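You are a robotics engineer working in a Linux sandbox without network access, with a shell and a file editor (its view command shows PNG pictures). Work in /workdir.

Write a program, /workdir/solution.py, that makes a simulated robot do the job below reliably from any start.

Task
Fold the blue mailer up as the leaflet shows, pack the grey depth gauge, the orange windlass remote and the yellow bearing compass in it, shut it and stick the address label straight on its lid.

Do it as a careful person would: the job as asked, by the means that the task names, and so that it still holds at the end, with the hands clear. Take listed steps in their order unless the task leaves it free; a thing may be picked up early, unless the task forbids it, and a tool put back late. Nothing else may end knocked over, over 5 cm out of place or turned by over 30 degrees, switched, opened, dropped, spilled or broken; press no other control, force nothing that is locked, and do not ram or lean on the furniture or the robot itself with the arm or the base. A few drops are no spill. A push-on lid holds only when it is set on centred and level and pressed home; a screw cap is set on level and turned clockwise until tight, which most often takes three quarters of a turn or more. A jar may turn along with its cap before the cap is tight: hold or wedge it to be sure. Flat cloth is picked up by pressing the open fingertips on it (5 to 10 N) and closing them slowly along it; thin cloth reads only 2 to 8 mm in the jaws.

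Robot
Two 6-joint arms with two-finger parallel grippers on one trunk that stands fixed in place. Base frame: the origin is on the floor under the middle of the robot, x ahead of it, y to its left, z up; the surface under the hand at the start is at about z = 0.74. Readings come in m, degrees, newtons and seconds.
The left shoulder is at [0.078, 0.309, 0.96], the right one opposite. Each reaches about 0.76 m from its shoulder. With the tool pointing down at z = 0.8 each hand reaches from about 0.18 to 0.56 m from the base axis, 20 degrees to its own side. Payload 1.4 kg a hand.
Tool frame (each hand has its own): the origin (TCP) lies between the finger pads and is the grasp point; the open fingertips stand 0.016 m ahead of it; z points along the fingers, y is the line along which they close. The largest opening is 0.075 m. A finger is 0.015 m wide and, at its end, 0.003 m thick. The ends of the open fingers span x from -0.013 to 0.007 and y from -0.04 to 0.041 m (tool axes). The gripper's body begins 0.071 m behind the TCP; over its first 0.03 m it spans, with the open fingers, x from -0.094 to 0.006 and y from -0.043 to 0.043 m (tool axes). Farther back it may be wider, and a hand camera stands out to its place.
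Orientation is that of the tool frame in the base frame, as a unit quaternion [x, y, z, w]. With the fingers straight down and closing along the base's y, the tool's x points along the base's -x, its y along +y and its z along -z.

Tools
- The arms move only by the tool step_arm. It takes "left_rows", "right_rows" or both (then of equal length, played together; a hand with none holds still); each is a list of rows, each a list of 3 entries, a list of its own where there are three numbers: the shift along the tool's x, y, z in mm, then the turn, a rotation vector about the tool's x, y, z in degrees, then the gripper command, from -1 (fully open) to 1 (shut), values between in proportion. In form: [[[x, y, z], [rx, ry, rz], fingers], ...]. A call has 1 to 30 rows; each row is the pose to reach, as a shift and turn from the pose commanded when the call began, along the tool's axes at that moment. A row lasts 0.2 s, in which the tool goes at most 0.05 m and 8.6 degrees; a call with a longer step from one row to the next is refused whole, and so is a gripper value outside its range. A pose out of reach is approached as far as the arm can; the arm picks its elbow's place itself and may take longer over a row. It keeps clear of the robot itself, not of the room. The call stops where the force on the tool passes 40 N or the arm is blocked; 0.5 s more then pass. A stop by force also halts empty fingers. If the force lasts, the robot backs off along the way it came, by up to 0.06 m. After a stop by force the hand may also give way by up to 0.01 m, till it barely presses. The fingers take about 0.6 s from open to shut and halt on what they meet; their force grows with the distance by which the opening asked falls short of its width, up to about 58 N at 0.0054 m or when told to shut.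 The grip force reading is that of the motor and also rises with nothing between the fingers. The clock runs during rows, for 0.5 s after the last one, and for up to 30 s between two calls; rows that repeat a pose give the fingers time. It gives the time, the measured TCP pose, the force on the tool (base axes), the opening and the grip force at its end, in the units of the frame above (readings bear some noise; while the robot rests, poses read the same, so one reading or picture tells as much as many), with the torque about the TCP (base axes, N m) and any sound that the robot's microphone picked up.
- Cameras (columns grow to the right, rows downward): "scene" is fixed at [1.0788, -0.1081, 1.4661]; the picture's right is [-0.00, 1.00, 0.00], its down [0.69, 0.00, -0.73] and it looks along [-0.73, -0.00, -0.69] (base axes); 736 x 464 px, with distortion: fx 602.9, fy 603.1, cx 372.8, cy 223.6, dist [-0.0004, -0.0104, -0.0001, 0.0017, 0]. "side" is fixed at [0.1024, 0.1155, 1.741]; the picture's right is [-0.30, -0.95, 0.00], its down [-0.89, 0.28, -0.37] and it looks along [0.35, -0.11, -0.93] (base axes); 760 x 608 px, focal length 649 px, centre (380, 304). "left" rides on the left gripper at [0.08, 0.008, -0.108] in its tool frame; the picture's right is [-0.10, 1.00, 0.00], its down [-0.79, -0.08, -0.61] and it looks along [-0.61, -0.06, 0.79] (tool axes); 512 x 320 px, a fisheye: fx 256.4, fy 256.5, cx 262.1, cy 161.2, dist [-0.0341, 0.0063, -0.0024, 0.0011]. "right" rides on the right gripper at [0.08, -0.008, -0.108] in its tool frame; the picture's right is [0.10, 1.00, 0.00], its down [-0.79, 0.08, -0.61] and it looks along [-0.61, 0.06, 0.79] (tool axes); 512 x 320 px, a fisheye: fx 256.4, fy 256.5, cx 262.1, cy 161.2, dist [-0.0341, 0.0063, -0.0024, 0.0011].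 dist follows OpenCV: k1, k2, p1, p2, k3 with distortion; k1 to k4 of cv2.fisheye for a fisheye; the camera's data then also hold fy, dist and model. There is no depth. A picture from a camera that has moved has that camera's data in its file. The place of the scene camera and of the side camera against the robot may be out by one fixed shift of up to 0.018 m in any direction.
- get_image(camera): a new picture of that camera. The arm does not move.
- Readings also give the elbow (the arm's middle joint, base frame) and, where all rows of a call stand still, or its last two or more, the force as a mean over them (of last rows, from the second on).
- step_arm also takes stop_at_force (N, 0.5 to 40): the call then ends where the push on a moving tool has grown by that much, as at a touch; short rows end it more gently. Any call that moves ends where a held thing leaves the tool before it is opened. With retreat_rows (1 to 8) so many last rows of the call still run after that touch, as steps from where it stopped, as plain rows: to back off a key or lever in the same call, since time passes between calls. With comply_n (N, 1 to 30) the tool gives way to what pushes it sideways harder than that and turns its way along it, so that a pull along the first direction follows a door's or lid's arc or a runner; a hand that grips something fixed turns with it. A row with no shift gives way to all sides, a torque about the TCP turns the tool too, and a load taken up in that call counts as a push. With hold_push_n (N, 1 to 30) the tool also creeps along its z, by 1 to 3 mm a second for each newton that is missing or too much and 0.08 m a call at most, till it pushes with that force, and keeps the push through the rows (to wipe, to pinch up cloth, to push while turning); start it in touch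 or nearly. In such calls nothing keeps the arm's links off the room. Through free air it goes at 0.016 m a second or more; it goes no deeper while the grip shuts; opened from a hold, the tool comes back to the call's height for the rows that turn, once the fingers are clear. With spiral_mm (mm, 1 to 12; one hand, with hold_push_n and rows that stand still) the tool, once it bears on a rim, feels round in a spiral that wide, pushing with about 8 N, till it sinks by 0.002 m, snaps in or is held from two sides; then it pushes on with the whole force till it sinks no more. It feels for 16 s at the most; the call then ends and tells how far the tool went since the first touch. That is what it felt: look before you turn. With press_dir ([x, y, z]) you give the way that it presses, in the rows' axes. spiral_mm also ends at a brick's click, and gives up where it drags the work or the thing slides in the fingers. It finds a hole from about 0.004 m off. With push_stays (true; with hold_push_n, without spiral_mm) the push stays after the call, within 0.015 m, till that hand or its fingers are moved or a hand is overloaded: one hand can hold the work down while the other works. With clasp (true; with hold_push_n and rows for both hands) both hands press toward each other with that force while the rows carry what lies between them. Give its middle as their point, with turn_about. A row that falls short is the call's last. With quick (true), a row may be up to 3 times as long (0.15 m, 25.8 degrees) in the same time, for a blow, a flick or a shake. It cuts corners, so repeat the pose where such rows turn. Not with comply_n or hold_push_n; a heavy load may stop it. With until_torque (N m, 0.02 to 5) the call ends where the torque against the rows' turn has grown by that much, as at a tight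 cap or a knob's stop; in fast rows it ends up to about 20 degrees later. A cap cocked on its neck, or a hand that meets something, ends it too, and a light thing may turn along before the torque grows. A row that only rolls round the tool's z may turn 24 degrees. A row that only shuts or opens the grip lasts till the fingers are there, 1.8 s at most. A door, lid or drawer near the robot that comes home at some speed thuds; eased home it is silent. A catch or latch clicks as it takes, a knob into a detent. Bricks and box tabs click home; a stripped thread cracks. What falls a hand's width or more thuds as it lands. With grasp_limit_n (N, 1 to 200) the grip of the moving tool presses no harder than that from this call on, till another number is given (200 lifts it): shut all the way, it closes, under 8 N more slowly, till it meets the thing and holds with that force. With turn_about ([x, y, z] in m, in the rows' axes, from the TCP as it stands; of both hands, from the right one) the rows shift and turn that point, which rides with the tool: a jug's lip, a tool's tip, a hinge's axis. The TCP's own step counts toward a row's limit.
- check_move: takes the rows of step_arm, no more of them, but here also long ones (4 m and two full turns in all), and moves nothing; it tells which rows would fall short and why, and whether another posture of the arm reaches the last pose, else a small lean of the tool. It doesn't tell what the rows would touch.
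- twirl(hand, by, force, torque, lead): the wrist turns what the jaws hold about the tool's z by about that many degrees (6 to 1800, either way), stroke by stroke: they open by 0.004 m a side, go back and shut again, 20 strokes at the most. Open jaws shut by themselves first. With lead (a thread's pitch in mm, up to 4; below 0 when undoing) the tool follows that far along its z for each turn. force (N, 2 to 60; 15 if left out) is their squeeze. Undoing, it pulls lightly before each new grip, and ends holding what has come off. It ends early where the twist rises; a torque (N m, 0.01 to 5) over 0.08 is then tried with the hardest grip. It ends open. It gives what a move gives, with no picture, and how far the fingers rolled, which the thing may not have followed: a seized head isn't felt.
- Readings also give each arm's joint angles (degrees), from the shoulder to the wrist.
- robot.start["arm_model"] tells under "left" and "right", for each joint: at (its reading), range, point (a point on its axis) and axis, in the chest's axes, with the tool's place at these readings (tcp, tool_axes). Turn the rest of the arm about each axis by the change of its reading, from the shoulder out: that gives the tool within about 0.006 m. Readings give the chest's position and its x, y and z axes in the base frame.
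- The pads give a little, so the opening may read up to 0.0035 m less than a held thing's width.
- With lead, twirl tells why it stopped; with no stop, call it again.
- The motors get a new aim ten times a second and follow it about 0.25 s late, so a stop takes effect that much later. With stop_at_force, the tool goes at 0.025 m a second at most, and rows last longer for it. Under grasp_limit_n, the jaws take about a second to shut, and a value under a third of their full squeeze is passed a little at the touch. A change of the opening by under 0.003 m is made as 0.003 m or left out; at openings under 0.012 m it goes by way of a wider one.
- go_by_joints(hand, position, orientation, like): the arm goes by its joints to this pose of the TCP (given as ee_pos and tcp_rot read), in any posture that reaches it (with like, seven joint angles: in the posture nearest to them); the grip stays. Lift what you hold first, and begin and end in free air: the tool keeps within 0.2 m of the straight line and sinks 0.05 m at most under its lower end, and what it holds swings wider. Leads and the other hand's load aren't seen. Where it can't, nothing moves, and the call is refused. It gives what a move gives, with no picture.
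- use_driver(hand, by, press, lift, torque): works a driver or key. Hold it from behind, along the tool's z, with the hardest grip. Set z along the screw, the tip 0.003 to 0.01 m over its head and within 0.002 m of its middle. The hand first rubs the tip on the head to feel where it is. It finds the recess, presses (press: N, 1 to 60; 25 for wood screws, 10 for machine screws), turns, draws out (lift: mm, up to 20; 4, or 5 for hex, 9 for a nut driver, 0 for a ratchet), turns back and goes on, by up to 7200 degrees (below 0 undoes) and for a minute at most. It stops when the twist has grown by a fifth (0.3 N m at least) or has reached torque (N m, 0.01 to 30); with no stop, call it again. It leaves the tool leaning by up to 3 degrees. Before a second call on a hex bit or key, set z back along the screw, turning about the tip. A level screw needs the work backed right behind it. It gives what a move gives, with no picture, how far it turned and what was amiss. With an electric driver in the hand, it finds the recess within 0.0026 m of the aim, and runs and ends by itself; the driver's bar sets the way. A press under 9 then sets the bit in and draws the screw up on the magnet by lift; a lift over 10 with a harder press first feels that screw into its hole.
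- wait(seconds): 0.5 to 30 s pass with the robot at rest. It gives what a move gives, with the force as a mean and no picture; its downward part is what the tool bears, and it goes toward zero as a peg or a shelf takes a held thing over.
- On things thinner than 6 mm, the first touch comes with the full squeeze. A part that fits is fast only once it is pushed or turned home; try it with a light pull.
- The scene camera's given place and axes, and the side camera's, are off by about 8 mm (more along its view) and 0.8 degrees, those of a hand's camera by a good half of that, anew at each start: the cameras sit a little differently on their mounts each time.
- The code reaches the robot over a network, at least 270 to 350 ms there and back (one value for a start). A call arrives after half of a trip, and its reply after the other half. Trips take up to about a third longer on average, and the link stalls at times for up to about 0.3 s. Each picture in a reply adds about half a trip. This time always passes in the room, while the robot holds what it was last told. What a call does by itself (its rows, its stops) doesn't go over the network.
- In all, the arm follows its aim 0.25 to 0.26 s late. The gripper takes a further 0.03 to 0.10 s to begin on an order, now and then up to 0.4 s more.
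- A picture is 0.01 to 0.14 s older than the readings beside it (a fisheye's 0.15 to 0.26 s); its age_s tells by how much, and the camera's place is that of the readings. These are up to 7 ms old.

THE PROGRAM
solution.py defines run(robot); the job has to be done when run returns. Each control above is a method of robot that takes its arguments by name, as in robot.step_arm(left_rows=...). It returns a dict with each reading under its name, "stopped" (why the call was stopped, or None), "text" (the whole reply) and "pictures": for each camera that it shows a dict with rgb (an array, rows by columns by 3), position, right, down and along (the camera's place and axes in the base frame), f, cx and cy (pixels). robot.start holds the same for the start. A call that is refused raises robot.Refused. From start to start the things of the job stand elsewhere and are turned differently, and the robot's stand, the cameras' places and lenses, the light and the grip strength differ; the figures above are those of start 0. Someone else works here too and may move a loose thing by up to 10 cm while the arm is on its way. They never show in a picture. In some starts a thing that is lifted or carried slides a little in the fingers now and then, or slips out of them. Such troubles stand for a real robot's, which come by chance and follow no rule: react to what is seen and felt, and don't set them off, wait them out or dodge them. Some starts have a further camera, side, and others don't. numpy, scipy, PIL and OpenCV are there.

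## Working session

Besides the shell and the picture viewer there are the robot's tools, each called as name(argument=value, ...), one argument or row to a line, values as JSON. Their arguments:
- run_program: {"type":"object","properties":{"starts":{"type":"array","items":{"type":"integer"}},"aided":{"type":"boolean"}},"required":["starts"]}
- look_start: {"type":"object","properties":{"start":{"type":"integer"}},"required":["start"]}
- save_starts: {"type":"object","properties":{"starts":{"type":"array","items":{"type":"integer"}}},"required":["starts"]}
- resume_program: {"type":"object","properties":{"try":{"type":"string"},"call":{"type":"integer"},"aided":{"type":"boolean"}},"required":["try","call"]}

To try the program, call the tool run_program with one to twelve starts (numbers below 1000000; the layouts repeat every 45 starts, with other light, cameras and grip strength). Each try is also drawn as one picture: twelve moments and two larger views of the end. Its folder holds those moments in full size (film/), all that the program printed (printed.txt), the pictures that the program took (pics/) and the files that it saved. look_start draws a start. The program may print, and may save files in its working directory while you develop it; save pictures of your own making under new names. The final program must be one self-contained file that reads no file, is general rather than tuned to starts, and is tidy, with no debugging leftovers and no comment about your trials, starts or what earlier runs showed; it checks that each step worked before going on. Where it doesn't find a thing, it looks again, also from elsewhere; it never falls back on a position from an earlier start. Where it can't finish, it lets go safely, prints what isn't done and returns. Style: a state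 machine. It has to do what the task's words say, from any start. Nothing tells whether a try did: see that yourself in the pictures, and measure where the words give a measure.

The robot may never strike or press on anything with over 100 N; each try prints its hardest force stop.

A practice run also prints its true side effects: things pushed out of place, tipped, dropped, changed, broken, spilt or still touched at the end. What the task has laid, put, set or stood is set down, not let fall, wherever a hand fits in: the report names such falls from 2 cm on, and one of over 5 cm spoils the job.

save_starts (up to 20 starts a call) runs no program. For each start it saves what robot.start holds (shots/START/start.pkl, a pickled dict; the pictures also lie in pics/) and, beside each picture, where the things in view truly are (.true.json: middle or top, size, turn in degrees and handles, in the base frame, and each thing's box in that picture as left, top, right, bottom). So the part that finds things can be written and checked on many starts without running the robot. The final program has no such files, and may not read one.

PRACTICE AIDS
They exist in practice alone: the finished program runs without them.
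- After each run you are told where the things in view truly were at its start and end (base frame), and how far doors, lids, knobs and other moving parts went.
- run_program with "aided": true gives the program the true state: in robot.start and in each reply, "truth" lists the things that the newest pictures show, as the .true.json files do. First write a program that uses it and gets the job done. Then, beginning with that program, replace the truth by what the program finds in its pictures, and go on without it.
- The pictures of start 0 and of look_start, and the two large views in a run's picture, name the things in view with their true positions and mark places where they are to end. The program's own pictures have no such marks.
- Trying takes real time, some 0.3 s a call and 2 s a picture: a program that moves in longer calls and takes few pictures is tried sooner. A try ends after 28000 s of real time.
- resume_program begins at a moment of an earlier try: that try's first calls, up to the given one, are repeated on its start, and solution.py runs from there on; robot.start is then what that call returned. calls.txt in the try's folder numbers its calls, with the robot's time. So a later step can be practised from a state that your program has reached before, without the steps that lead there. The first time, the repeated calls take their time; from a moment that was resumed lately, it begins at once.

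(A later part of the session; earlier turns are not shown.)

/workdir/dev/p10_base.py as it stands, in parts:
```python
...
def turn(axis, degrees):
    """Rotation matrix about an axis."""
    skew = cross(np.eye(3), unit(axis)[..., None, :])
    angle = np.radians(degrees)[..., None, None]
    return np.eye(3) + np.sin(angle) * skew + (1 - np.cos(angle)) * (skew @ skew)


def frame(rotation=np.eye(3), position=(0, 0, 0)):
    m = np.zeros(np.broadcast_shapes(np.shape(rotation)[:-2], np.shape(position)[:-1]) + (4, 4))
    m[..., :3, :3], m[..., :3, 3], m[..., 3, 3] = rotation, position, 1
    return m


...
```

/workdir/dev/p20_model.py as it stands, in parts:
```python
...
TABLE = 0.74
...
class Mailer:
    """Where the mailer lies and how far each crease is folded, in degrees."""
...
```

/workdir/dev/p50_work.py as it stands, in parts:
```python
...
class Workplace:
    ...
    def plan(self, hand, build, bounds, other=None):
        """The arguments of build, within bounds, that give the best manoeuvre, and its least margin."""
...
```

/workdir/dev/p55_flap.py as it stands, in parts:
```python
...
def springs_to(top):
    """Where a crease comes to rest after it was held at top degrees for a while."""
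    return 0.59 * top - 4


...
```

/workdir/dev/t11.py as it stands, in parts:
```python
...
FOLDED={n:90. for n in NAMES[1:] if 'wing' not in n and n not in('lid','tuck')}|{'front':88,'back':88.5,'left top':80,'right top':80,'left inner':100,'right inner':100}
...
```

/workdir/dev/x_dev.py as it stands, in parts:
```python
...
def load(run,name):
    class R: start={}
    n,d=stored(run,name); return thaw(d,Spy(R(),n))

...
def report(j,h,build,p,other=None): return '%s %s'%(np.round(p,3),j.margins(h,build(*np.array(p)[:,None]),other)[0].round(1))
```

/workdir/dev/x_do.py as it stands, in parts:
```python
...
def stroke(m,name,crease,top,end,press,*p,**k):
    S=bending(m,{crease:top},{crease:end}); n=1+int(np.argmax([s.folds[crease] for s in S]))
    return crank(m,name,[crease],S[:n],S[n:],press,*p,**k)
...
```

```bash
cd /workdir/dev; cat x_do.py e30.py t11.py t12.py lib.py mont.py
```

```text
PUSH_ANGLES=[(-180,180),(-50,50),(-45,45)]*2
def best_hand(j,build,bounds,hands=SIDE,bonus=lambda p:0):
    R=[(h,*j.plan(h,build,bounds)) for h in hands]
    h,p,s=max(R,key=lambda r:min(r[2],0.8)+bonus(r[1])); print('  plan',h,report(j,h,build,p)); return h,p
def errs(j):
    T=true_folds(j); return ' '.join('%s %.0f/%.0f'%(k,j.mailer.folds[k],v) for k,v in T.items() if abs(v-j.mailer.folds[k])>1.5)
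def see(j,cams,*a,**k):
    f=j.look(cams,*a,**k); print('  look',cams,'q %.2f'%f.quality,j.mailer.place[:2,3].round(4),errs(j)); return f
def arrive(j,h,make,**k):
    s=make()['hover'][0]; j.travel(h,s.pose,s.opening); see(j,[h],**k); M=make()
    j.motion.move(h,M['hover']); j.motion.settle([h]); return M
def clear(j,h):
    if j.arms[h].pose[2,3]<0.93: j.park(h)
def do_pinch(j,name,along,hands=SIDE,hold=10):
    build=lambda *p:edge_pinch(j.mailer,name,*p)
    h,p=best_hand(j,build,[along,(-1,1),(-35,35),(25,60)],hands,lambda p:p[3]/60); clear(j,OTHER[h])
    M=arrive(j,h,lambda:build(*p))
    j.motion.move(h,M['land'],speed=0.006)
    j.motion.move(h,M['squeeze'],grasp_limit_n=8)
    j.motion.move(h,M['lift'],grasp_limit_n=8,rate=3); say(j,'lift',h)
    if hold: j.motion.wait(hold)
    j.motion.move(h,M['leave'],grasp_limit_n=200)
    j.mailer=j.mailer.folded({name:0.6*(j.mailer.folds[name]+p[3])-5}); see(j,[h,'scene'],folds={name:8}); say(j,'pinched '+name); return h
def plan_hold(j,h,states,other,panels=('floor',),u=(-.05,.05),v=(-.09,.09)):
    build=lambda *p:bear_down([j.mailer.folded(s.folds) for s in states],panels,*p)
    p,s=j.plan(h,build,[u,v,(-180,180),(-40,40)],other); print('  hold',h,report(j,h,build,p,other))
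    return build(*p),s
def with_helper(j,build,bounds,S,hands,**k):
    best=None
    for h in hands:
        o=OTHER[h]; p,s=j.plan(h,build,bounds)
        if s<0 and best: continue
        H,sh=plan_hold(j,o,S,j.sweep(h,build(*p)),**k)
        if sh<0.7: p,s=j.plan(h,build,bounds,j.sweep(o,H)); H,sh=plan_hold(j,o,S,j.sweep(h,build(*p)),**k)
        print('  plan',h,report(j,h,build,p,j.sweep(o,H)))
        if best is None or min(s,sh)>best[0]: best=(min(s,sh),h,p,H)
        if best[0]>0.7: break
    _,h,p,H=best; clear(j,h); o=OTHER[h]
    j.travel(o,H['hover'][0].pose,0.04,settle=False); j.motion.move(o,H['land'],speed=0.008)
    return h,p,H
def watch(j,h,steps,tag,boost=1,adapt=True,**k):
    for st in steps:
        b=j.motion.bear(h,[st],boost,**k)
        if adapt: boost=b
        j.eyes.view('scene'); say(j,'%s [%s] lag %.1f boost %.2f'%(tag,brief({n:st.card.folds[n] for n in st.touch}) if st.card else '',1000*apart(j.arms[h].pose,st.pose)[0],b),h)
    return boost
def do_push(j,name,along,angles,hands=SIDE,hold=10,**k):
    S=lambda:[j.mailer.folded({name:a}) for a in [j.mailer.folds[name]]+[a for a in angles[:-1] if a>j.mailer.folds[name]+5]+[angles[-1]]]
    build=lambda *p:push(S(),name,*p)
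    h,p,H=with_helper(j,build,[along,(.012,.02)]+PUSH_ANGLES,S(),hands,**k)
    M=arrive(j,h,lambda:build(*p),folds={name:3})
    j.motion.move(h,M['enter'],speed=0.012)
    b=j.motion.bear(h,M['fold'],speed=0.008); b=watch(j,h,M['fold'][-1:],'push',b,speed=0.008)
    j.motion.wait(hold)
    j.motion.move(h,[s.boosted(b) for s in M['leave']],speed=0.015)
    j.mailer=j.mailer.folded({name:angles[-1]}); see(j,[h,'scene'],folds={name:8}); say(j,'pushed '+name)
    j.motion.move(OTHER[h],H['leave']); return h
ROLL=[(-.018,.018),(.012,.02),(-40,40),(10,60),(-40,40),(-46,20),(-.042,-.015)]
HOIST=[(.08,.115),(.02,.047),(-90,120),(-1,1)]
def stroke(m,name,crease,top,end,press,*p,**k):
    S=bending(m,{crease:top},{crease:end}); n=1+int(np.argmax([s.folds[crease] for s in S]))
    return crank(m,name,[crease],S[:n],S[n:],press,*p,**k)
def do_hoist(j,h='right'):
    name=h+' back ear'; o=OTHER[h]
    S=[j.mailer.folded({'back':a}) for a in (0,30,60,92)]
    sw=[]
    for rest,top in ((0,56),(26,74),(45,92)):
        m=j.mailer.folded({'back':rest}); build=lambda *p:stroke(m,name,'back',top,top if top==92 else springs_to(top)-3,5,*p)
        p,s=j.plan(h,build,HOIST); sw.append(j.sweep(h,build(*p)))
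    sw[0].balls=np.vstack([x.balls for x in sw]); sw[0].told=np.vstack([x.told for x in sw])
    H,s=plan_hold(j,o,S,sw[0]); clear(j,h)
    j.travel(o,H['hover'][0].pose,0.04,settle=False); j.motion.move(o,H['land'],speed=0.008)
    for stroke in range(4):
        for top in (92,80,68,56,44):
            build=lambda *p:stroke(j.mailer.folded({name:94}),name,'back',top,top if top==92 else springs_to(top)-3,5,*p)
            p,s=j.plan(h,build,HOIST,j.posture(o)); print('  hoist',top,report(j,h,build,p,j.posture(o)))
            if s>0.3: break
        M=arrive(j,h,lambda:build(*p),folds={name:3,'back':3})
        j.motion.move(h,M['enter'],speed=0.012); j.motion.move(h,M['shut'],grasp_limit_n=200)
        j.motion.move(h,M['fold']); j.motion.wait(1 if top==92 else 8); j.mailer=M['fold'][-1].card; see(j,['scene',o],folds={'back':5}); say(j,'top',h)
        if top==92: break
        j.motion.move(h,M['ease']); j.motion.move(h,M['leave'],speed=0.015); j.mailer=M['leave'][-1].card.folded({name:86})
        see(j,[h,'scene'],0.004,1.5,folds={'back':6}); say(j,'stroke')
    s=M['fold'][-1]
    for f in (8,):
        j.motion.move(h,[Step(s.pose,CARD,-f*Z,told=0,moment=s.moment)]*2); see(j,['scene',o],folds={'back':3}); say(j,'stay',h)
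    j.motion.move(o,H['leave']); see(j,['scene',o],folds={'back':3}); say(j,'alone',h)
    return M
def do_roll(j,h,side,p,verbose=False):
    M=arrive(j,h,lambda:roll(j.mailer,side,*p),folds={side+' inner':3})
    def go(part,**k):
        if verbose: watch(j,h,M[part],part,1,False,**k)
        else: j.motion.move(h,M[part][:-1] or M[part],**k); watch(j,h,M[part][-1:],part,1,False,**k)
    j.motion.move(h,M['enter'],speed=0.012)
    go('lift',speed=0.008)
    j.motion.move(h,M['spread'],speed=0.004); go('stand',speed=0.006); j.motion.wait(3)
    go('over',speed=0.004); go('down',speed=0.004,slips=5); go('lean',speed=0.008,rate=3,slips=5); checkpoint(j,'lean'+side)
    c=j.motion.clicks
    watch(j,h,M['seat'],'seat',1,False,speed=0.003,slips=5)
    for st in M['rock']:
        if j.motion.clicks>c: break
        watch(j,h,[st],'rock',1,False,rate=1.5,slips=5)
    assert j.motion.clicks>c
    j.motion.move(h,M['leave'][:1],slips=5); j.mailer=M['leave'][-1].card; see(j,[h,'scene'],0.008,4); say(j,'rolled')
    return M
WALL_GRIP=[(-.042,.03),(.022,.045),(-46,46),(-1,1)]
def between(a,b,n=4,lift=0.004):
    d=inverse(a)@b; yaw=math.degrees(math.atan2(d[1,0],d[0,0]))
    return [a@frame(turn(Z,yaw*t),d[:3,3]*t+(0,0,lift*(0<t<1))) for t in np.r_[0.02,np.linspace(0,1,n)[1:-1],0.98,1]]
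def do_carry(j,h,side,target):
    build=lambda *p:wall_grip(j.mailer,between(j.mailer.place,target),side,*p)
    p,s=j.plan(h,build,WALL_GRIP,j.posture(OTHER[h])); print('  grip',report(j,h,build,p))
    M=arrive(j,h,lambda:build(*p),metres=0.005,degrees=2)
    j.motion.move(h,M['enter'],speed=0.012); j.motion.move(h,M['shut'],grasp_limit_n=25)
    j.motion.move(h,M['carry'],speed=0.015,rate=3); j.motion.move(h,M['leave'],speed=0.015); j.mailer=M['stay'][0].card
    see(j,[h,OTHER[h],'scene'],0.005,2); say(j,'carried',h)
def do_hold(j,h,side,other):
    build=lambda *p:wall_grip(j.mailer,[j.mailer.place],side,*p)
    p,s=j.plan(h,build,WALL_GRIP,other); print('  hold',report(j,h,build,p,other))
    M=arrive(j,h,lambda:build(*p))
    j.motion.move(h,M['enter'],speed=0.012); j.motion.move(h,M['shut'],grasp_limit_n=25); j.motion.move(h,M['stay'])
    return M
def worst(j,h,M,n=3):
    a=j.arms[h]; R=[]
    for part,steps in M.parts.items():
        for k,s in enumerate(steps):
            if s.card is None: continue
            q=a.true.solve(s.pose)[0]; P=Posture(a,q[None],np.array([s.opening]),s.yielding(a.true.frames(q))[None]); g=panel_gaps(P.balls,s.card.frames())[0]
            if s.touch:
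                g[FINGERTIPS]=1
                for nm in s.touch: g[FINGERS,NAMES.index(nm)]=1
            r=g/BERTH[:,None]; b,p=np.unravel_index(r.argmin(),r.shape)
            R.append((round(float(r.min()),2),part,k,NAMES[p],int(b),(SHUT_HAND[b]*1000).round().tolist() if b<HAND else 'arm',q.round().tolist()))
    for r in sorted(R)[:n]: print('   ',*r)
def tr(j,n):
    t=[t for t in j.motion.robot.truth if t['name']==n]
    return '%s %s yaw %.0f tilt %.0f'%(n.split()[-1],t[0]['centre'],t[0]['yaw'],t[0]['tilt']) if t else '-'
def yaw_of(P): return math.degrees(math.atan2(P[1,0],P[0,0]))
def find_things(j,V):
    P,q=search(V,BOARD,BOARD_TOP); B,m=refine(V,BOARD,P,(.01,.01,8),j.random); print('board',q,m)
    if B[0,0]<0: B=B@frame(turn(Z,180))
    j.board=B=B@shift(0,0,-.009); j.places={}
    j.room.add('board',B,(.14,.08,.009)); j.room.add('basket',B@shift(.1,.25,0),(.2,.15,.1)); j.room.add('leaflet',B@shift(.35,-.36,0),(.17,.28,.3))
    for n,sh in ITEMS.items():
        P,q=search(V,sh,BOARD_TOP); P,m=refine(V,sh,P,(.008,.008,12),j.random,other=['green']); j.places[n]=P
        j.room.add(n,P,(*sh.half,sh.height)); print(n,'%.2f %.2f'%(q,m),P[:2,3],round(yaw_of(P)),tr(j,n))
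    P,q=search(V,LABEL,FEEDER_TOP); j.label,m=refine(V,LABEL,P,(.008,.008,10),j.random,other=('dark','wood')); print('label',q,m,j.label[:2,3],yaw_of(j.label))
    j.room.add('feeder',j.label@shift(.039,0,-.075),(.06,.06,.075)); j.room.add('label',j.label,(.045,.035,.001))
def see_item(j,n,cams,doubt=(.008,.008,8),other=('green',)):
    V=[j.eyes.view(c) for c in cams]; P,m=refine(V,ITEMS[n],j.places[n],doubt,j.random,other=other,card=j.mailer.frames()); j.places[n]=P
    print('  item %.2f'%m,P[:2,3],round(yaw_of(P)),tr(j,n)); return m
def do_pack(j,n,h='left'):
    sh=ITEMS[n]; j.room.boxes.pop(n,0); rnd=sh.turns==1
    def parts(along,lean,flip,askew,tilt,cant,spin):
        g=item_grip(sh,along,lean,flip); slot=j.mailer.place@shift(*SLOTS[n],CARD)@frame(turn(Z,spin if rnd else 90+90*sign(spin)))
        return g,slot,take(j.mailer,sh,j.places[n],g,askew,tilt),lay(j.mailer,sh,slot,g,cant)
    def build(*p): _,_,a,b=parts(*p); return joined(take=a,lay=b)
    a=sh.half[0]*0.4*(not rnd)
    p,s=j.plan(h,build,[(-a,a),(-45,45),(-1,1),(-180,180) if rnd else(-32,32),(-8,8),(-12,12),(-180,180)],j.posture(OTHER[h])); print(report(j,h,build,p))
    st=parts(*p)[2]['hover'][0]; j.travel(h,st.pose,st.opening); see_item(j,n,[h])
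    g,slot,M,_=parts(*p); j.motion.move(h,M['hover']); j.motion.settle([h])
    j.motion.move(h,M['enter'],speed=0.012); j.motion.move(h,M['shut'],grasp_limit_n=25); say(j,'shut',h)
    j.motion.move(h,M['lift'],speed=0.015); j.eyes.view(h); say(j,'lift',h); print(tr(j,n))
    st=parts(*p)[3]['hover'][0]; end=j.arms[h].true.solve(st.pose)[0]
    route=j.room.route(j.arms[h],end,st.opening,j.mailer.frames(),j.posture(OTHER[h]),moved_balls(inverse(g),item_balls(sh)))
    j.motion.move(h,[Step(j.arms[h].true.tool(q),0) for q in route]); j.motion.settle([h])
    see(j,[h,'scene'],0.004,2); say(j,'over',h); print(tr(j,n),(j.arms[h].pose@inverse(g))[:3,3])
    _,slot,_,M=parts(*p); j.motion.move(h,M['hover']); j.motion.settle([h])
    j.motion.move(h,M['lower'],speed=0.012); j.eyes.view(h); say(j,'down',h); print(tr(j,n))
    j.motion.move(h,M['leave'],speed=0.012); j.places[n]=slot; see_item(j,n,[h],other=['blue']); print('   wanted',slot[:2,3]); say(j,'left',h)
    j.room.add(n,j.places[n],(*sh.half,sh.height))
def run(robot):
    j=begin(robot,Workplace,('050','walls'))
    try:
        sync(j); j.park('right')
        j.gaze('left',np.array([0.5,0.25,0.75]))
        find_things(j,[j.eyes.view(c) for c in('left','right','scene')]); checkpoint(j,'found')
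        n='grey depth gauge'; sh=ITEMS[n]; del j.room.boxes[n]; h='left'
        def press(P,yaw,lean,x,op,f,up=0,card=None):
            return Step(P@tool_at(leaning(yaw,0,lean),vector(x,0,sh.height+up),vector(corner(lean),0,TIP)),op,-f*Z,card=card)
        for x,op,moves in((0,0.05,[shift(-.02,0,0),None]),(0.026,0,[shift(-0.03,0,0)])):
            P=j.places[n]
            if P[1,0]<0: P=j.places[n]=P@frame(turn(Z,180))
            build=lambda yaw,lean:Manoeuvre(a=[press(P,yaw,lean,x,op,0,0.02,j.mailer),press(P,yaw,lean,x,op,6,0,j.mailer)])
            p,s=j.plan(h,build,[(-95,-85),(-40,40)]); print(report(j,h,build,p))
            j.travel(h,press(P,*p,x,op,0,0.02).pose,op); j.motion.move(h,[press(P,*p,x,op,0),press(P,*p,x,op,6)],speed=0.008)
            j.eyes.view('scene'); print('pressed',tr(j,n)); say(j,'',h)
            for m in moves:
                path=[(shift(*(m[:3,3]*t))@P if m is not None else P@frame(turn(Z,30*t))) for t in np.linspace(0,1,5)[1:]]
                for Q in path:
                    st=press(Q,*p,x,op,6)
                    if m is not None: st.force=st.force+unit(m[:3,3])*3.5
                    else: st.moment=Z*0.12
                    j.motion.move(h,st,speed=0.005,rate=3); j.eyes.view('scene'); print('  drag',tr(j,n),'lag',((st.pose-j.arms[h].pose)[:3,3]*1000).round(),apart(st.pose,j.arms[h].pose)[1].round(),j.arms[h].force)
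                P=path[-1]
            j.motion.move(h,[press(P,*p,x,op,6),press(P,*p,x,op,0),press(P,*p,x,op,0,0.04)],speed=0.012)
            see_item(j,n,[h,'scene'],(.03,.03,45))
        for n in ITEMS: do_pack(j,n)
        checkpoint(j,'packed')
    finally: finish(j)
from lib import *
exec(open('x_do.py').read())
import sys
FOLDED={n:90. for n in NAMES[1:] if 'wing' not in n and n not in('lid','tuck')}|{'front':88,'back':88.5,'left top':80,'right top':80,'left inner':100,'right inner':100}
def world(i):
    j=load('018','survey'); T=truth(i); j.room.boxes={}
    for a in j.arms.values(): a.true=a.nominal; a.errors=np.array([np.zeros(6),SAG]); a.seen=np.zeros(6)
    j.places={n:frame(turn(Z,T[n]['yaw']),(*T[n]['centre'][:2],BOARD_TOP)) for n in ITEMS}
    r=T['orange windlass remote']; B=j.board=frame(turn(Z,(r['yaw']+180)%180-90-4),(r['centre'][0],r['centre'][1],TABLE))
    j.room.add('board',B,(.14,.08,.009)); j.room.add('basket',B@shift(.1,.25,0),(.2,.15,.1)); j.room.add('leaflet',B@shift(.35,-.36,0),(.17,.28,.3))
    for n,p in j.places.items(): j.room.add(n,p,(*ITEMS[n].half,ITEMS[n].height))
    t=T['address label']; j.label=frame(turn(Z,t['yaw']+90),(*t['centre'][:2],FEEDER_TOP))
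    j.room.add('feeder',j.label@shift(.039,0,-.075),(.06,.06,.075)); j.room.add('label',j.label,(.045,.035,.001))
    j.mailer=Mailer(frame(turn(Z,T['blue mailer']['yaw']+90),(*T['blue mailer']['centre'][:2],TABLE)))
    return j
if __name__=='__main__':
  for i in map(int,sys.argv[1:]):
    j=world(i); j.mailer=Mailer(frame(np.eye(3),(0.36,min(0,j.board[1,3]-.22),TABLE)),FOLDED)
    for n,sh in ITEMS.items():
        del j.room.boxes[n]; slot=j.mailer.place@shift(*SLOTS[n],CARD); rnd=sh.turns==1
        def build(along,lean,flip,askew,tilt,cant,spin):
            g=item_grip(sh,along,lean,flip); return joined(take=take(j.mailer,sh,j.places[n],g,askew,tilt),lay=lay(j.mailer,sh,slot@frame(turn(Z,spin*rnd+(not rnd)*(90+90*sign(spin)))),g,cant))
        a=sh.half[0]*0.4*(not rnd)
        t0=time.time(); p,s=j.plan('left',build,[(-a,a),(-45,45),(-1,1),(-180,180) if rnd else(-32,32),(-8,8),(-12,12),(-180,180)])
        print(i,n[0],'r=%.2f'%np.hypot(j.places[n][0,3]-.06,j.places[n][1,3]-.3),report(j,'left',build,p),round(time.time()-t0,1))
from t11 import *
j=load('051','packed'); j.room.boxes={}
WING=[(.15,.235),(.015,.048),(-100,100),(-1,1)]; TUCK=[(-.08,.08),(.012,.05),(-110,110),(-1,1)]
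k=int(sys.argv[1])
for x,y in((0.39,0.0),(0.33,0.0),(0.36,-0.1),(0.36,0.08))[k::2]:
 for yaw in(-45,-20,0,20,45):
  j.mailer=Mailer(frame(turn(Z,yaw),(x,y,TABLE)),FOLDED); s=''
  for h in SIDE:
    for top in(140,150):
      build=lambda *p:stroke(j.mailer,h+' wing',h+' wing',top,springs_to(top),0,*p)
      s+=' %s%d %4.1f'%(h[0],top,j.plan(h,build,WING)[1])
  m=j.mailer.folded({'left wing':88,'right wing':88})
  for h in SIDE:
      S=bending(m,{'tuck':107},{'lid':66}); build=lambda *p:crank(m,'tuck',['tuck','lid'],S,[],3,*p,gap=0.008)
      p,q=j.plan(h,build,TUCK); s+=' | C%s %s'%(h[0],report(j,h,build,p) if q>-1 else '')
  print(x,y,yaw,s)
from util import *
import time
for f in sorted(glob.glob('/workdir/dev/p[0-9][0-9]_*.py')): exec(compile(open(f).read(),f,'exec'))
def true_mailer(T):
    m=[t for t in T if t['name']=='blue mailer'][0]
    F={}
    for t in T:
        if 'now' in t:
            n=t['name'].replace('blue mailer ','').replace('lid wing','wing').replace('wall top','top').replace(' wall','').replace('lid tuck','tuck').replace('tuck flap','tuck'); F[n]=t['now']
    return Mailer(frame(turn(Z,m['yaw']+90),(m['centre'][0],m['centre'][1],0.74)),F)
def overlay(view,mailer,scale=1,im=None):
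    im=cv2.resize(view.rgb,None,fx=scale,fy=scale,interpolation=cv2.INTER_CUBIC) if im is None else im
    i,p,o,b=visible_edges(view,mailer.frames())
    for a,bb in zip((view.project(p)+0.5)*scale-0.5,b): cv2.circle(im,tuple(int(v) for v in a.round()),0 if scale<2 else 1,(255,0,255) if bb else (255,255,0),-1)
    return im
def tile(ims,n,name='a'):
    h=max(i.shape[0] for i in ims); w=max(i.shape[1] for i in ims)
    ims=[np.pad(i,((0,h-i.shape[0]),(0,w-i.shape[1]),(0,0))) for i in ims]
    while len(ims)%n: ims.append(0*ims[0])
    save(name,np.vstack([np.hstack(ims[j:j+n]) for j in range(0,len(ims),n)]))
exec(open('/workdir/dev/x_dev.py').read())
from util import *
import sys
d=sorted(glob.glob('../runs/%s*'%(sys.argv[3] if len(sys.argv)>3 else '')))[-1]
L=pickle.load(open(d+'/log.pkl','rb'))
L=[l for l in L if sys.argv[1]=='all' or l['cam'] in sys.argv[1].split(',')]
sel=eval('L['+sys.argv[2]+']') if ':' in sys.argv[2] else [L[int(i)] for i in sys.argv[2].split(',')]
ims=[]
for l in sel:
    im=l['pic']['rgb']
    if l['cam'] in('scene','side'):
        p=proj(l['pic'],np.array([0.39,-0.04,0.8])); x=int(np.clip(p[0]-200,0,im.shape[1]-400)); y=int(np.clip(p[1]-125,0,im.shape[0]-250)); im=im[y:y+250,x:x+400]
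    im=cv2.resize(im,(512,320),interpolation=cv2.INTER_CUBIC); cv2.putText(im,'%s %s'%(l['n'],l['cam']),(5,20),0,0.6,(0,255,0),2); ims.append(im)
n=3 if len(ims)>4 else 2
while len(ims)%n: ims.append(0*ims[0])
save('a',gam(np.vstack([np.hstack(ims[j:j+n]) for j in range(0,len(ims),n)]),0.7))
```

```bash
cd /workdir; ls runs | tail -14; ls runs/051*; ls runs/051*/film; cat dev/util.py
```

```text
038_start14
039_start14
040_start14
041_start14
042_start14
043_start14
044_start14
045_start14
046_start14
047_start14
048_start14
049_start14
050_start14
051_start14
calls.txt
cp_found.pkl
cp_packed.pkl
film
film.png
log.pkl
pics
printed.txt
solution.py
00_794s.png
01_881s.png
02_907s.png
03_919s.png
04_923s.png
05_926s.png
06_932s.png
07_943s.png
08_946s.png
09_949s.png
10_1034s.png
11_1081s.png
import json,glob,pickle,os
import numpy as np, cv2
from scipy.spatial.transform import Rotation as Rot
np.set_printoptions(precision=4,suppress=True,linewidth=200)
def truth(i):
    T={}
    for f in glob.glob(f'/workdir/shots/{i}/pics/*.true.json'):
        for t in json.load(open(f))['things']: T[t['name']]=t
    return T
def start(i): return pickle.load(open(f'/workdir/shots/{i}/start.pkl','rb'))
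def loadpic(path):
    d=json.load(open(path[:-4]+'.json'))
    d={k:(np.array(v) if isinstance(v,list) else v) for k,v in d.items()}
    d['rgb']=cv2.imread(path)[:,:,::-1].copy()
    return d
def save(name,rgb): cv2.imwrite('/workdir/v/'+name+'.png',np.ascontiguousarray(rgb[:,:,::-1]) if rgb.ndim==3 else rgb)
def gam(im,g=0.6): return (255*(im/255.)**g).astype(np.uint8)
def proj(c,P):
    R=np.array([c['right'],c['down'],c['along']]); X=(np.asarray(P)-c['position'])@R.T
    fx=c['f']; fy=c.get('fy',fx); d=c.get('dist')
    if c.get('model')=='fisheye':
        r=np.hypot(X[...,0],X[...,1])+1e-12; t=np.arctan2(r,X[...,2]); t2=t*t
        s=t*(1+t2*(d[0]+t2*(d[1]+t2*(d[2]+t2*d[3]))))/r
        x,y=X[...,0]*s,X[...,1]*s
    else:
        x,y=X[...,0]/X[...,2],X[...,1]/X[...,2]
        if d is not None:
            r2=x*x+y*y; k=1+r2*(d[0]+r2*(d[1]+r2*d[4]))
            x,y=x*k+2*d[2]*x*y+d[3]*(r2+2*x*x), y*k+d[2]*(r2+2*y*y)+2*d[3]*x*y
    return np.stack([fx*x+c['cx'],fy*y+c['cy']],-1)
```

View /workdir/start0/pics/000_scene.png

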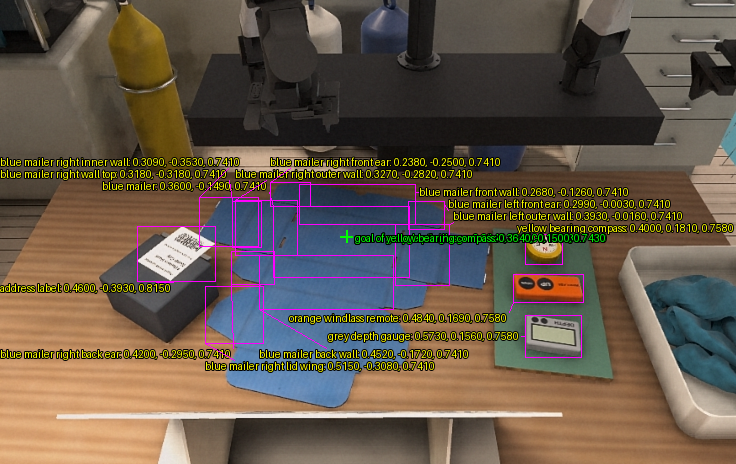

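View /workdir/runs/051_start14/film/11_1081s.png

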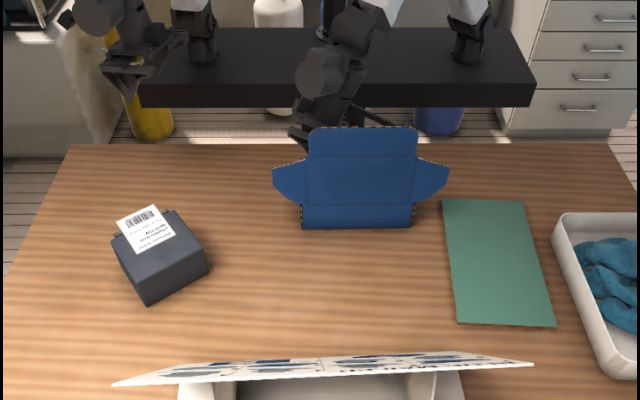

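```bash
cd /workdir/dev; python3 - <<'E'
from lib import *
L=pickle.load(open('../runs/051_start14/log.pkl','rb'))
for t in L[-1]['truth']:
    if 'lid' in t['name'] or 'tuck' in t['name'] or t['name']=='blue mailer': print(t)
E
cat > t13.py <<'E'
from t11 import *
j=load('051','packed'); j.room.boxes={}
TUCK=[(-.08,.08),(.012,.05),(-130,130),(-1,1)]
k=int(sys.argv[1])
for x,y,yaw in[(0.39,0.0,0),(0.33,0.0,0),(0.36,-0.1,0),(0.33,-0.1,0),(0.36,-0.18,0),(0.36,0,-20),(0.36,0,20),(0.33,-0.1,20)][k::2]:
  for lid,wing in((0,0),(18,0),(40,0),(0,82),(18,82)):
    m=j.mailer=Mailer(frame(turn(Z,yaw),(x,y,TABLE)),FOLDED|{'lid':lid,'left wing':wing,'right wing':wing}); s=''
    for top in(80,110,140):
      build=lambda *p:stroke(m,'tuck','tuck',top,springs_to(top),0,*p,gap=0.014)
      p,q=j.plan('left',build,TUCK); s+=' | %d %4.1f'%(top,q)
      if q<0: s+=' '+report(j,'left',build,p); break
    print(x,y,yaw,lid,wing,s,flush=True)
E
(python3 t13.py 0 > /tmp/a0 & python3 t13.py 1 > /tmp/a1; wait; cat /tmp/a0 /tmp/a1)
```

```text
{'name': 'blue mailer', 'centre': [0.41, 0.032, 0.741], 'size': [0.206, 0.123, 0.003], 'yaw': -89.0, 'tilt': 0, 'foot_top_z': [0.74, 0.743]}
{'name': 'blue mailer lid', 'centre': [0.474, 0.033, 0.868], 'moves': 'turns', 'axis': [0.01, -1.0, 0.0], 'pivot': [0.473, 0.033, 0.808], 'now': -0.3, 'shut_open': [90.0, 0.0]}
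{'name': 'blue mailer right lid wing', 'centre': [0.476, -0.084, 0.869], 'handles': [[0.476, -0.109, 0.882]], 'moves': 'turns', 'axis': [-0.02, 0.0, -1.0], 'pivot': [0.475, -0.059, 0.867], 'now': 0.2, 'shut_open': [90.0, 0.0]}
{'name': 'blue mailer tuck flap', 'centre': [0.476, 0.033, 0.958], 'handles': [[0.476, 0.033, 0.98]], 'moves': 'turns', 'axis': [0.01, -1.0, 0.0], 'pivot': [0.475, 0.033, 0.928], 'now': 0.0, 'shut_open': [90.0, 0.0]}
0.39 0.0 0 0 0  | 80  1.4 | 110 -0.6 [ 0.071  0.037 91.271 -0.356] [-0.6  2.   2.   2.   2.   1.6  1.6  1.9]
0.39 0.0 0 18 0  | 80 -3.0 [ 0.075  0.029 81.671  0.744] [-0.2 -3.  -3.  -3.  -3.  -3.   0.9  2.2]
0.39 0.0 0 40 0  | 80 -3.0 [ 0.011  0.029 86.173  0.364] [-1.2 -3.  -3.  -3.  -3.  -3.   4.1 -1. ]
0.39 0.0 0 0 82  | 80  1.4 | 110 -0.2 [ 0.08   0.019 90.985 -0.968] [-0.2  2.   2.   2.   2.  -0.1 -0.1  2.5]
0.39 0.0 0 18 82  | 80 -3.0 [ 0.08   0.016 82.13   1.   ] [-0.1 -3.  -3.  -3.  -3.  -3.  -0.1  2.5]
0.36 -0.1 0 0 0  | 80  1.7 | 110 -0.2 [ 0.065  0.02  93.018 -0.713] [-0.2  2.   2.   2.   2.   0.1  2.4  1.5]
0.36 -0.1 0 18 0  | 80 -0.5 [-0.056  0.03  55.003 -0.382] [-0.5  2.   2.  -0.5  2.  -0.5  4.3 -0.5]
0.36 -0.1 0 40 0  | 80 -3.0 [ 0.067  0.012 84.215  0.095] [-1.3 -3.  -3.  -3.  -3.  -3.   0.8  1.6]
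0.36 -0.1 0 0 82  | 80  1.6 | 110 -0.2 [ 0.068  0.015 92.81  -0.925] [-0.2  2.   2.   2.   2.  -0.1  1.4  1.7]
0.36 -0.1 0 18 82  | 80 -0.5 [-0.055  0.029 54.42  -0.278] [-0.5  2.   2.  -0.5  2.  -0.5  4.2 -0.5]
0.36 -0.18 0 0 0  | 80  1.6 | 110  0.2 | 140 -3.0 [-0.013  0.016 66.843 -0.712] [-0.6 -3.  -3.  -3.  -3.  -3.   1.5 -1. ]
0.36 -0.18 0 18 0  | 80  0.2 | 110 -3.0 [ 0.041  0.016 84.4   -0.224] [-0.1 -3.  -3.  -3.  -3.  -3.   1.7 -0.1]
0.36 -0.18 0 40 0  | 80 -3.0 [ 0.072  0.012 91.984 -0.299] [-0.2 -3.  -3.  -3.  -3.  -3.   0.8  2. ]
0.36 -0.18 0 0 82  | 80  1.7 | 110  0.1 | 140 -3.0 [-0.014  0.016 67.032 -1.   ] [-0.6 -3.  -3.  -3.  -3.  -3.   1.7 -1. ]
0.36 -0.18 0 18 82  | 80  0.3 | 110 -1.0 [-0.041  0.037 76.427 -0.736] [-1.   2.   2.   1.5  2.  -0.6  2.8 -1. ]
0.36 0 20 0 0  | 80  1.7 | 110 -1.8 [-0.071  0.031 92.512 -0.553] [-0.8  2.   2.   2.   2.  -1.8  1.7 -1. ]
0.36 0 20 18 0  | 80 -3.0 [-0.08   0.012 15.145 -0.221] [-0.1 -3.  -3.  -3.  -3.  -3.  -0.1 -0.3]
0.36 0 20 40 0  | 80 -3.0 [-0.08   0.012 83.308 -0.874] [-1.4 -3.  -3.  -3.  -3.  -3.  -0.1 -1. ]
0.36 0 20 0 82  | 80  1.7 | 110 -3.0 [-0.008  0.017 93.022 -0.556] [-0.3 -3.  -3.  -3.  -3.  -3.   1.7 -1. ]
0.36 0 20 18 82  | 80 -0.7 [-0.08   0.012 15.588 -0.369] [-0.5  2.   2.  -0.7  2.   2.  -0.1 -0.3]
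0.33 0.0 0 0 0  | 80  1.6 | 110 -3.0 [ 0.08   0.012 82.35   0.647] [-1.1 -3.  -3.  -3.  -3.  -3.  -0.1  2.5]
0.33 0.0 0 18 0  | 80 -3.0 [ 0.079  0.012 83.532  0.22 ] [-0.9 -3.  -3.  -3.  -3.  -3.   0.2  2.4]
0.33 0.0 0 40 0  | 80 -3.0 [ 0.034  0.025 88.893  0.23 ] [-1.7 -3.  -3.  -3.  -3.  -3.   3.4 -0.6]
0.33 0.0 0 0 82  | 80  1.6 | 110 -3.0 [-0.004  0.029 92.475 -0.366] [-0.2 -3.  -3.  -3.  -3.  -3.   4.3 -1. ]
0.33 0.0 0 18 82  | 80 -3.0 [ 0.076  0.013 82.707  0.707] [-0.8 -3.  -3.  -3.  -3.  -3.   0.8  2.2]
0.33 -0.1 0 0 0  | 80  1.7 | 110 -0.6 [ 0.066  0.018 93.281 -0.509] [-0.6  2.   2.   2.   2.   0.   2.1  1.6]
0.33 -0.1 0 18 0  | 80 -0.9 [-0.049  0.031 59.493 -0.737] [-0.9  1.6  2.  -0.9  2.   0.   4.1 -0.7]
0.33 -0.1 0 40 0  | 80 -3.0 [ 0.05   0.012 84.519  0.469] [-1.4 -3.  -3.  -3.  -3.  -3.   0.8  0.5]
0.33 -0.1 0 0 82  | 80  1.6 | 110 -0.5 [ 0.044  0.016 92.767 -0.353] [-0.5  2.   2.   2.   2.  -0.5  1.7  0.1]
0.33 -0.1 0 18 82  | 80 -0.8 [-0.058  0.034 62.645 -1.   ] [-0.8  1.8  2.  -0.8  2.  -0.8  3.6 -0.8]
0.36 0 -20 0 0  | 80  0.9 | 110 -3.0 [-0.022  0.042 75.917  0.794] [-0.1 -3.  -3.  -3.  -3.  -3.   2.  -1. ]
0.36 0 -20 18 0  | 80 -1.0 [ 0.057  0.012 71.352  0.816] [-1.   2.   2.   2.   2.  -0.9  0.8  0.8]
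0.36 0 -20 40 0  | 80 -3.0 [-0.075  0.023 89.63  -0.686] [-0.9 -3.  -3.  -3.  -3.  -3.   0.8 -1. ]
0.36 0 -20 0 82  | 80  0.9 | 110 -3.0 [-0.005  0.017 75.147  0.818] [-0.1 -3.  -3.  -3.  -3.  -3.   1.7 -1. ]
0.36 0 -20 18 82  | 80 -0.7 [ 0.033  0.018 76.976  0.853] [-0.7  2.   2.   2.   2.  -0.6  2.1 -0.7]
0.33 -0.1 20 0 0  | 80  1.7 | 110 -0.9 [-0.08   0.012 35.009 -0.994] [-0.9  0.8  2.  -0.5  2.  -0.9 -0.1 -0.8]
0.33 -0.1 20 18 0  | 80 -0.6 [-0.036  0.045 72.929 -0.661] [-0.6  1.5  2.  -0.6  2.  -0.6  1.2 -0.2]
0.33 -0.1 20 40 0  | 80 -3.0 [-0.072  0.039 96.006 -0.421] [-0.6 -3.  -3.  -3.  -3.  -3.   1.4 -1. ]
0.33 -0.1 20 0 82  | 80  1.6 | 110 -1.0 [ 0.003  0.025 92.933 -0.027] [-1.   2.   2.   1.7  2.  -1.   3.4 -1. ]
0.33 -0.1 20 18 82  | 80 -0.6 [-0.041  0.047 75.834 -0.332] [-0.6  1.6  2.  -0.6  2.  -0.5  0.8 -0.3]
```

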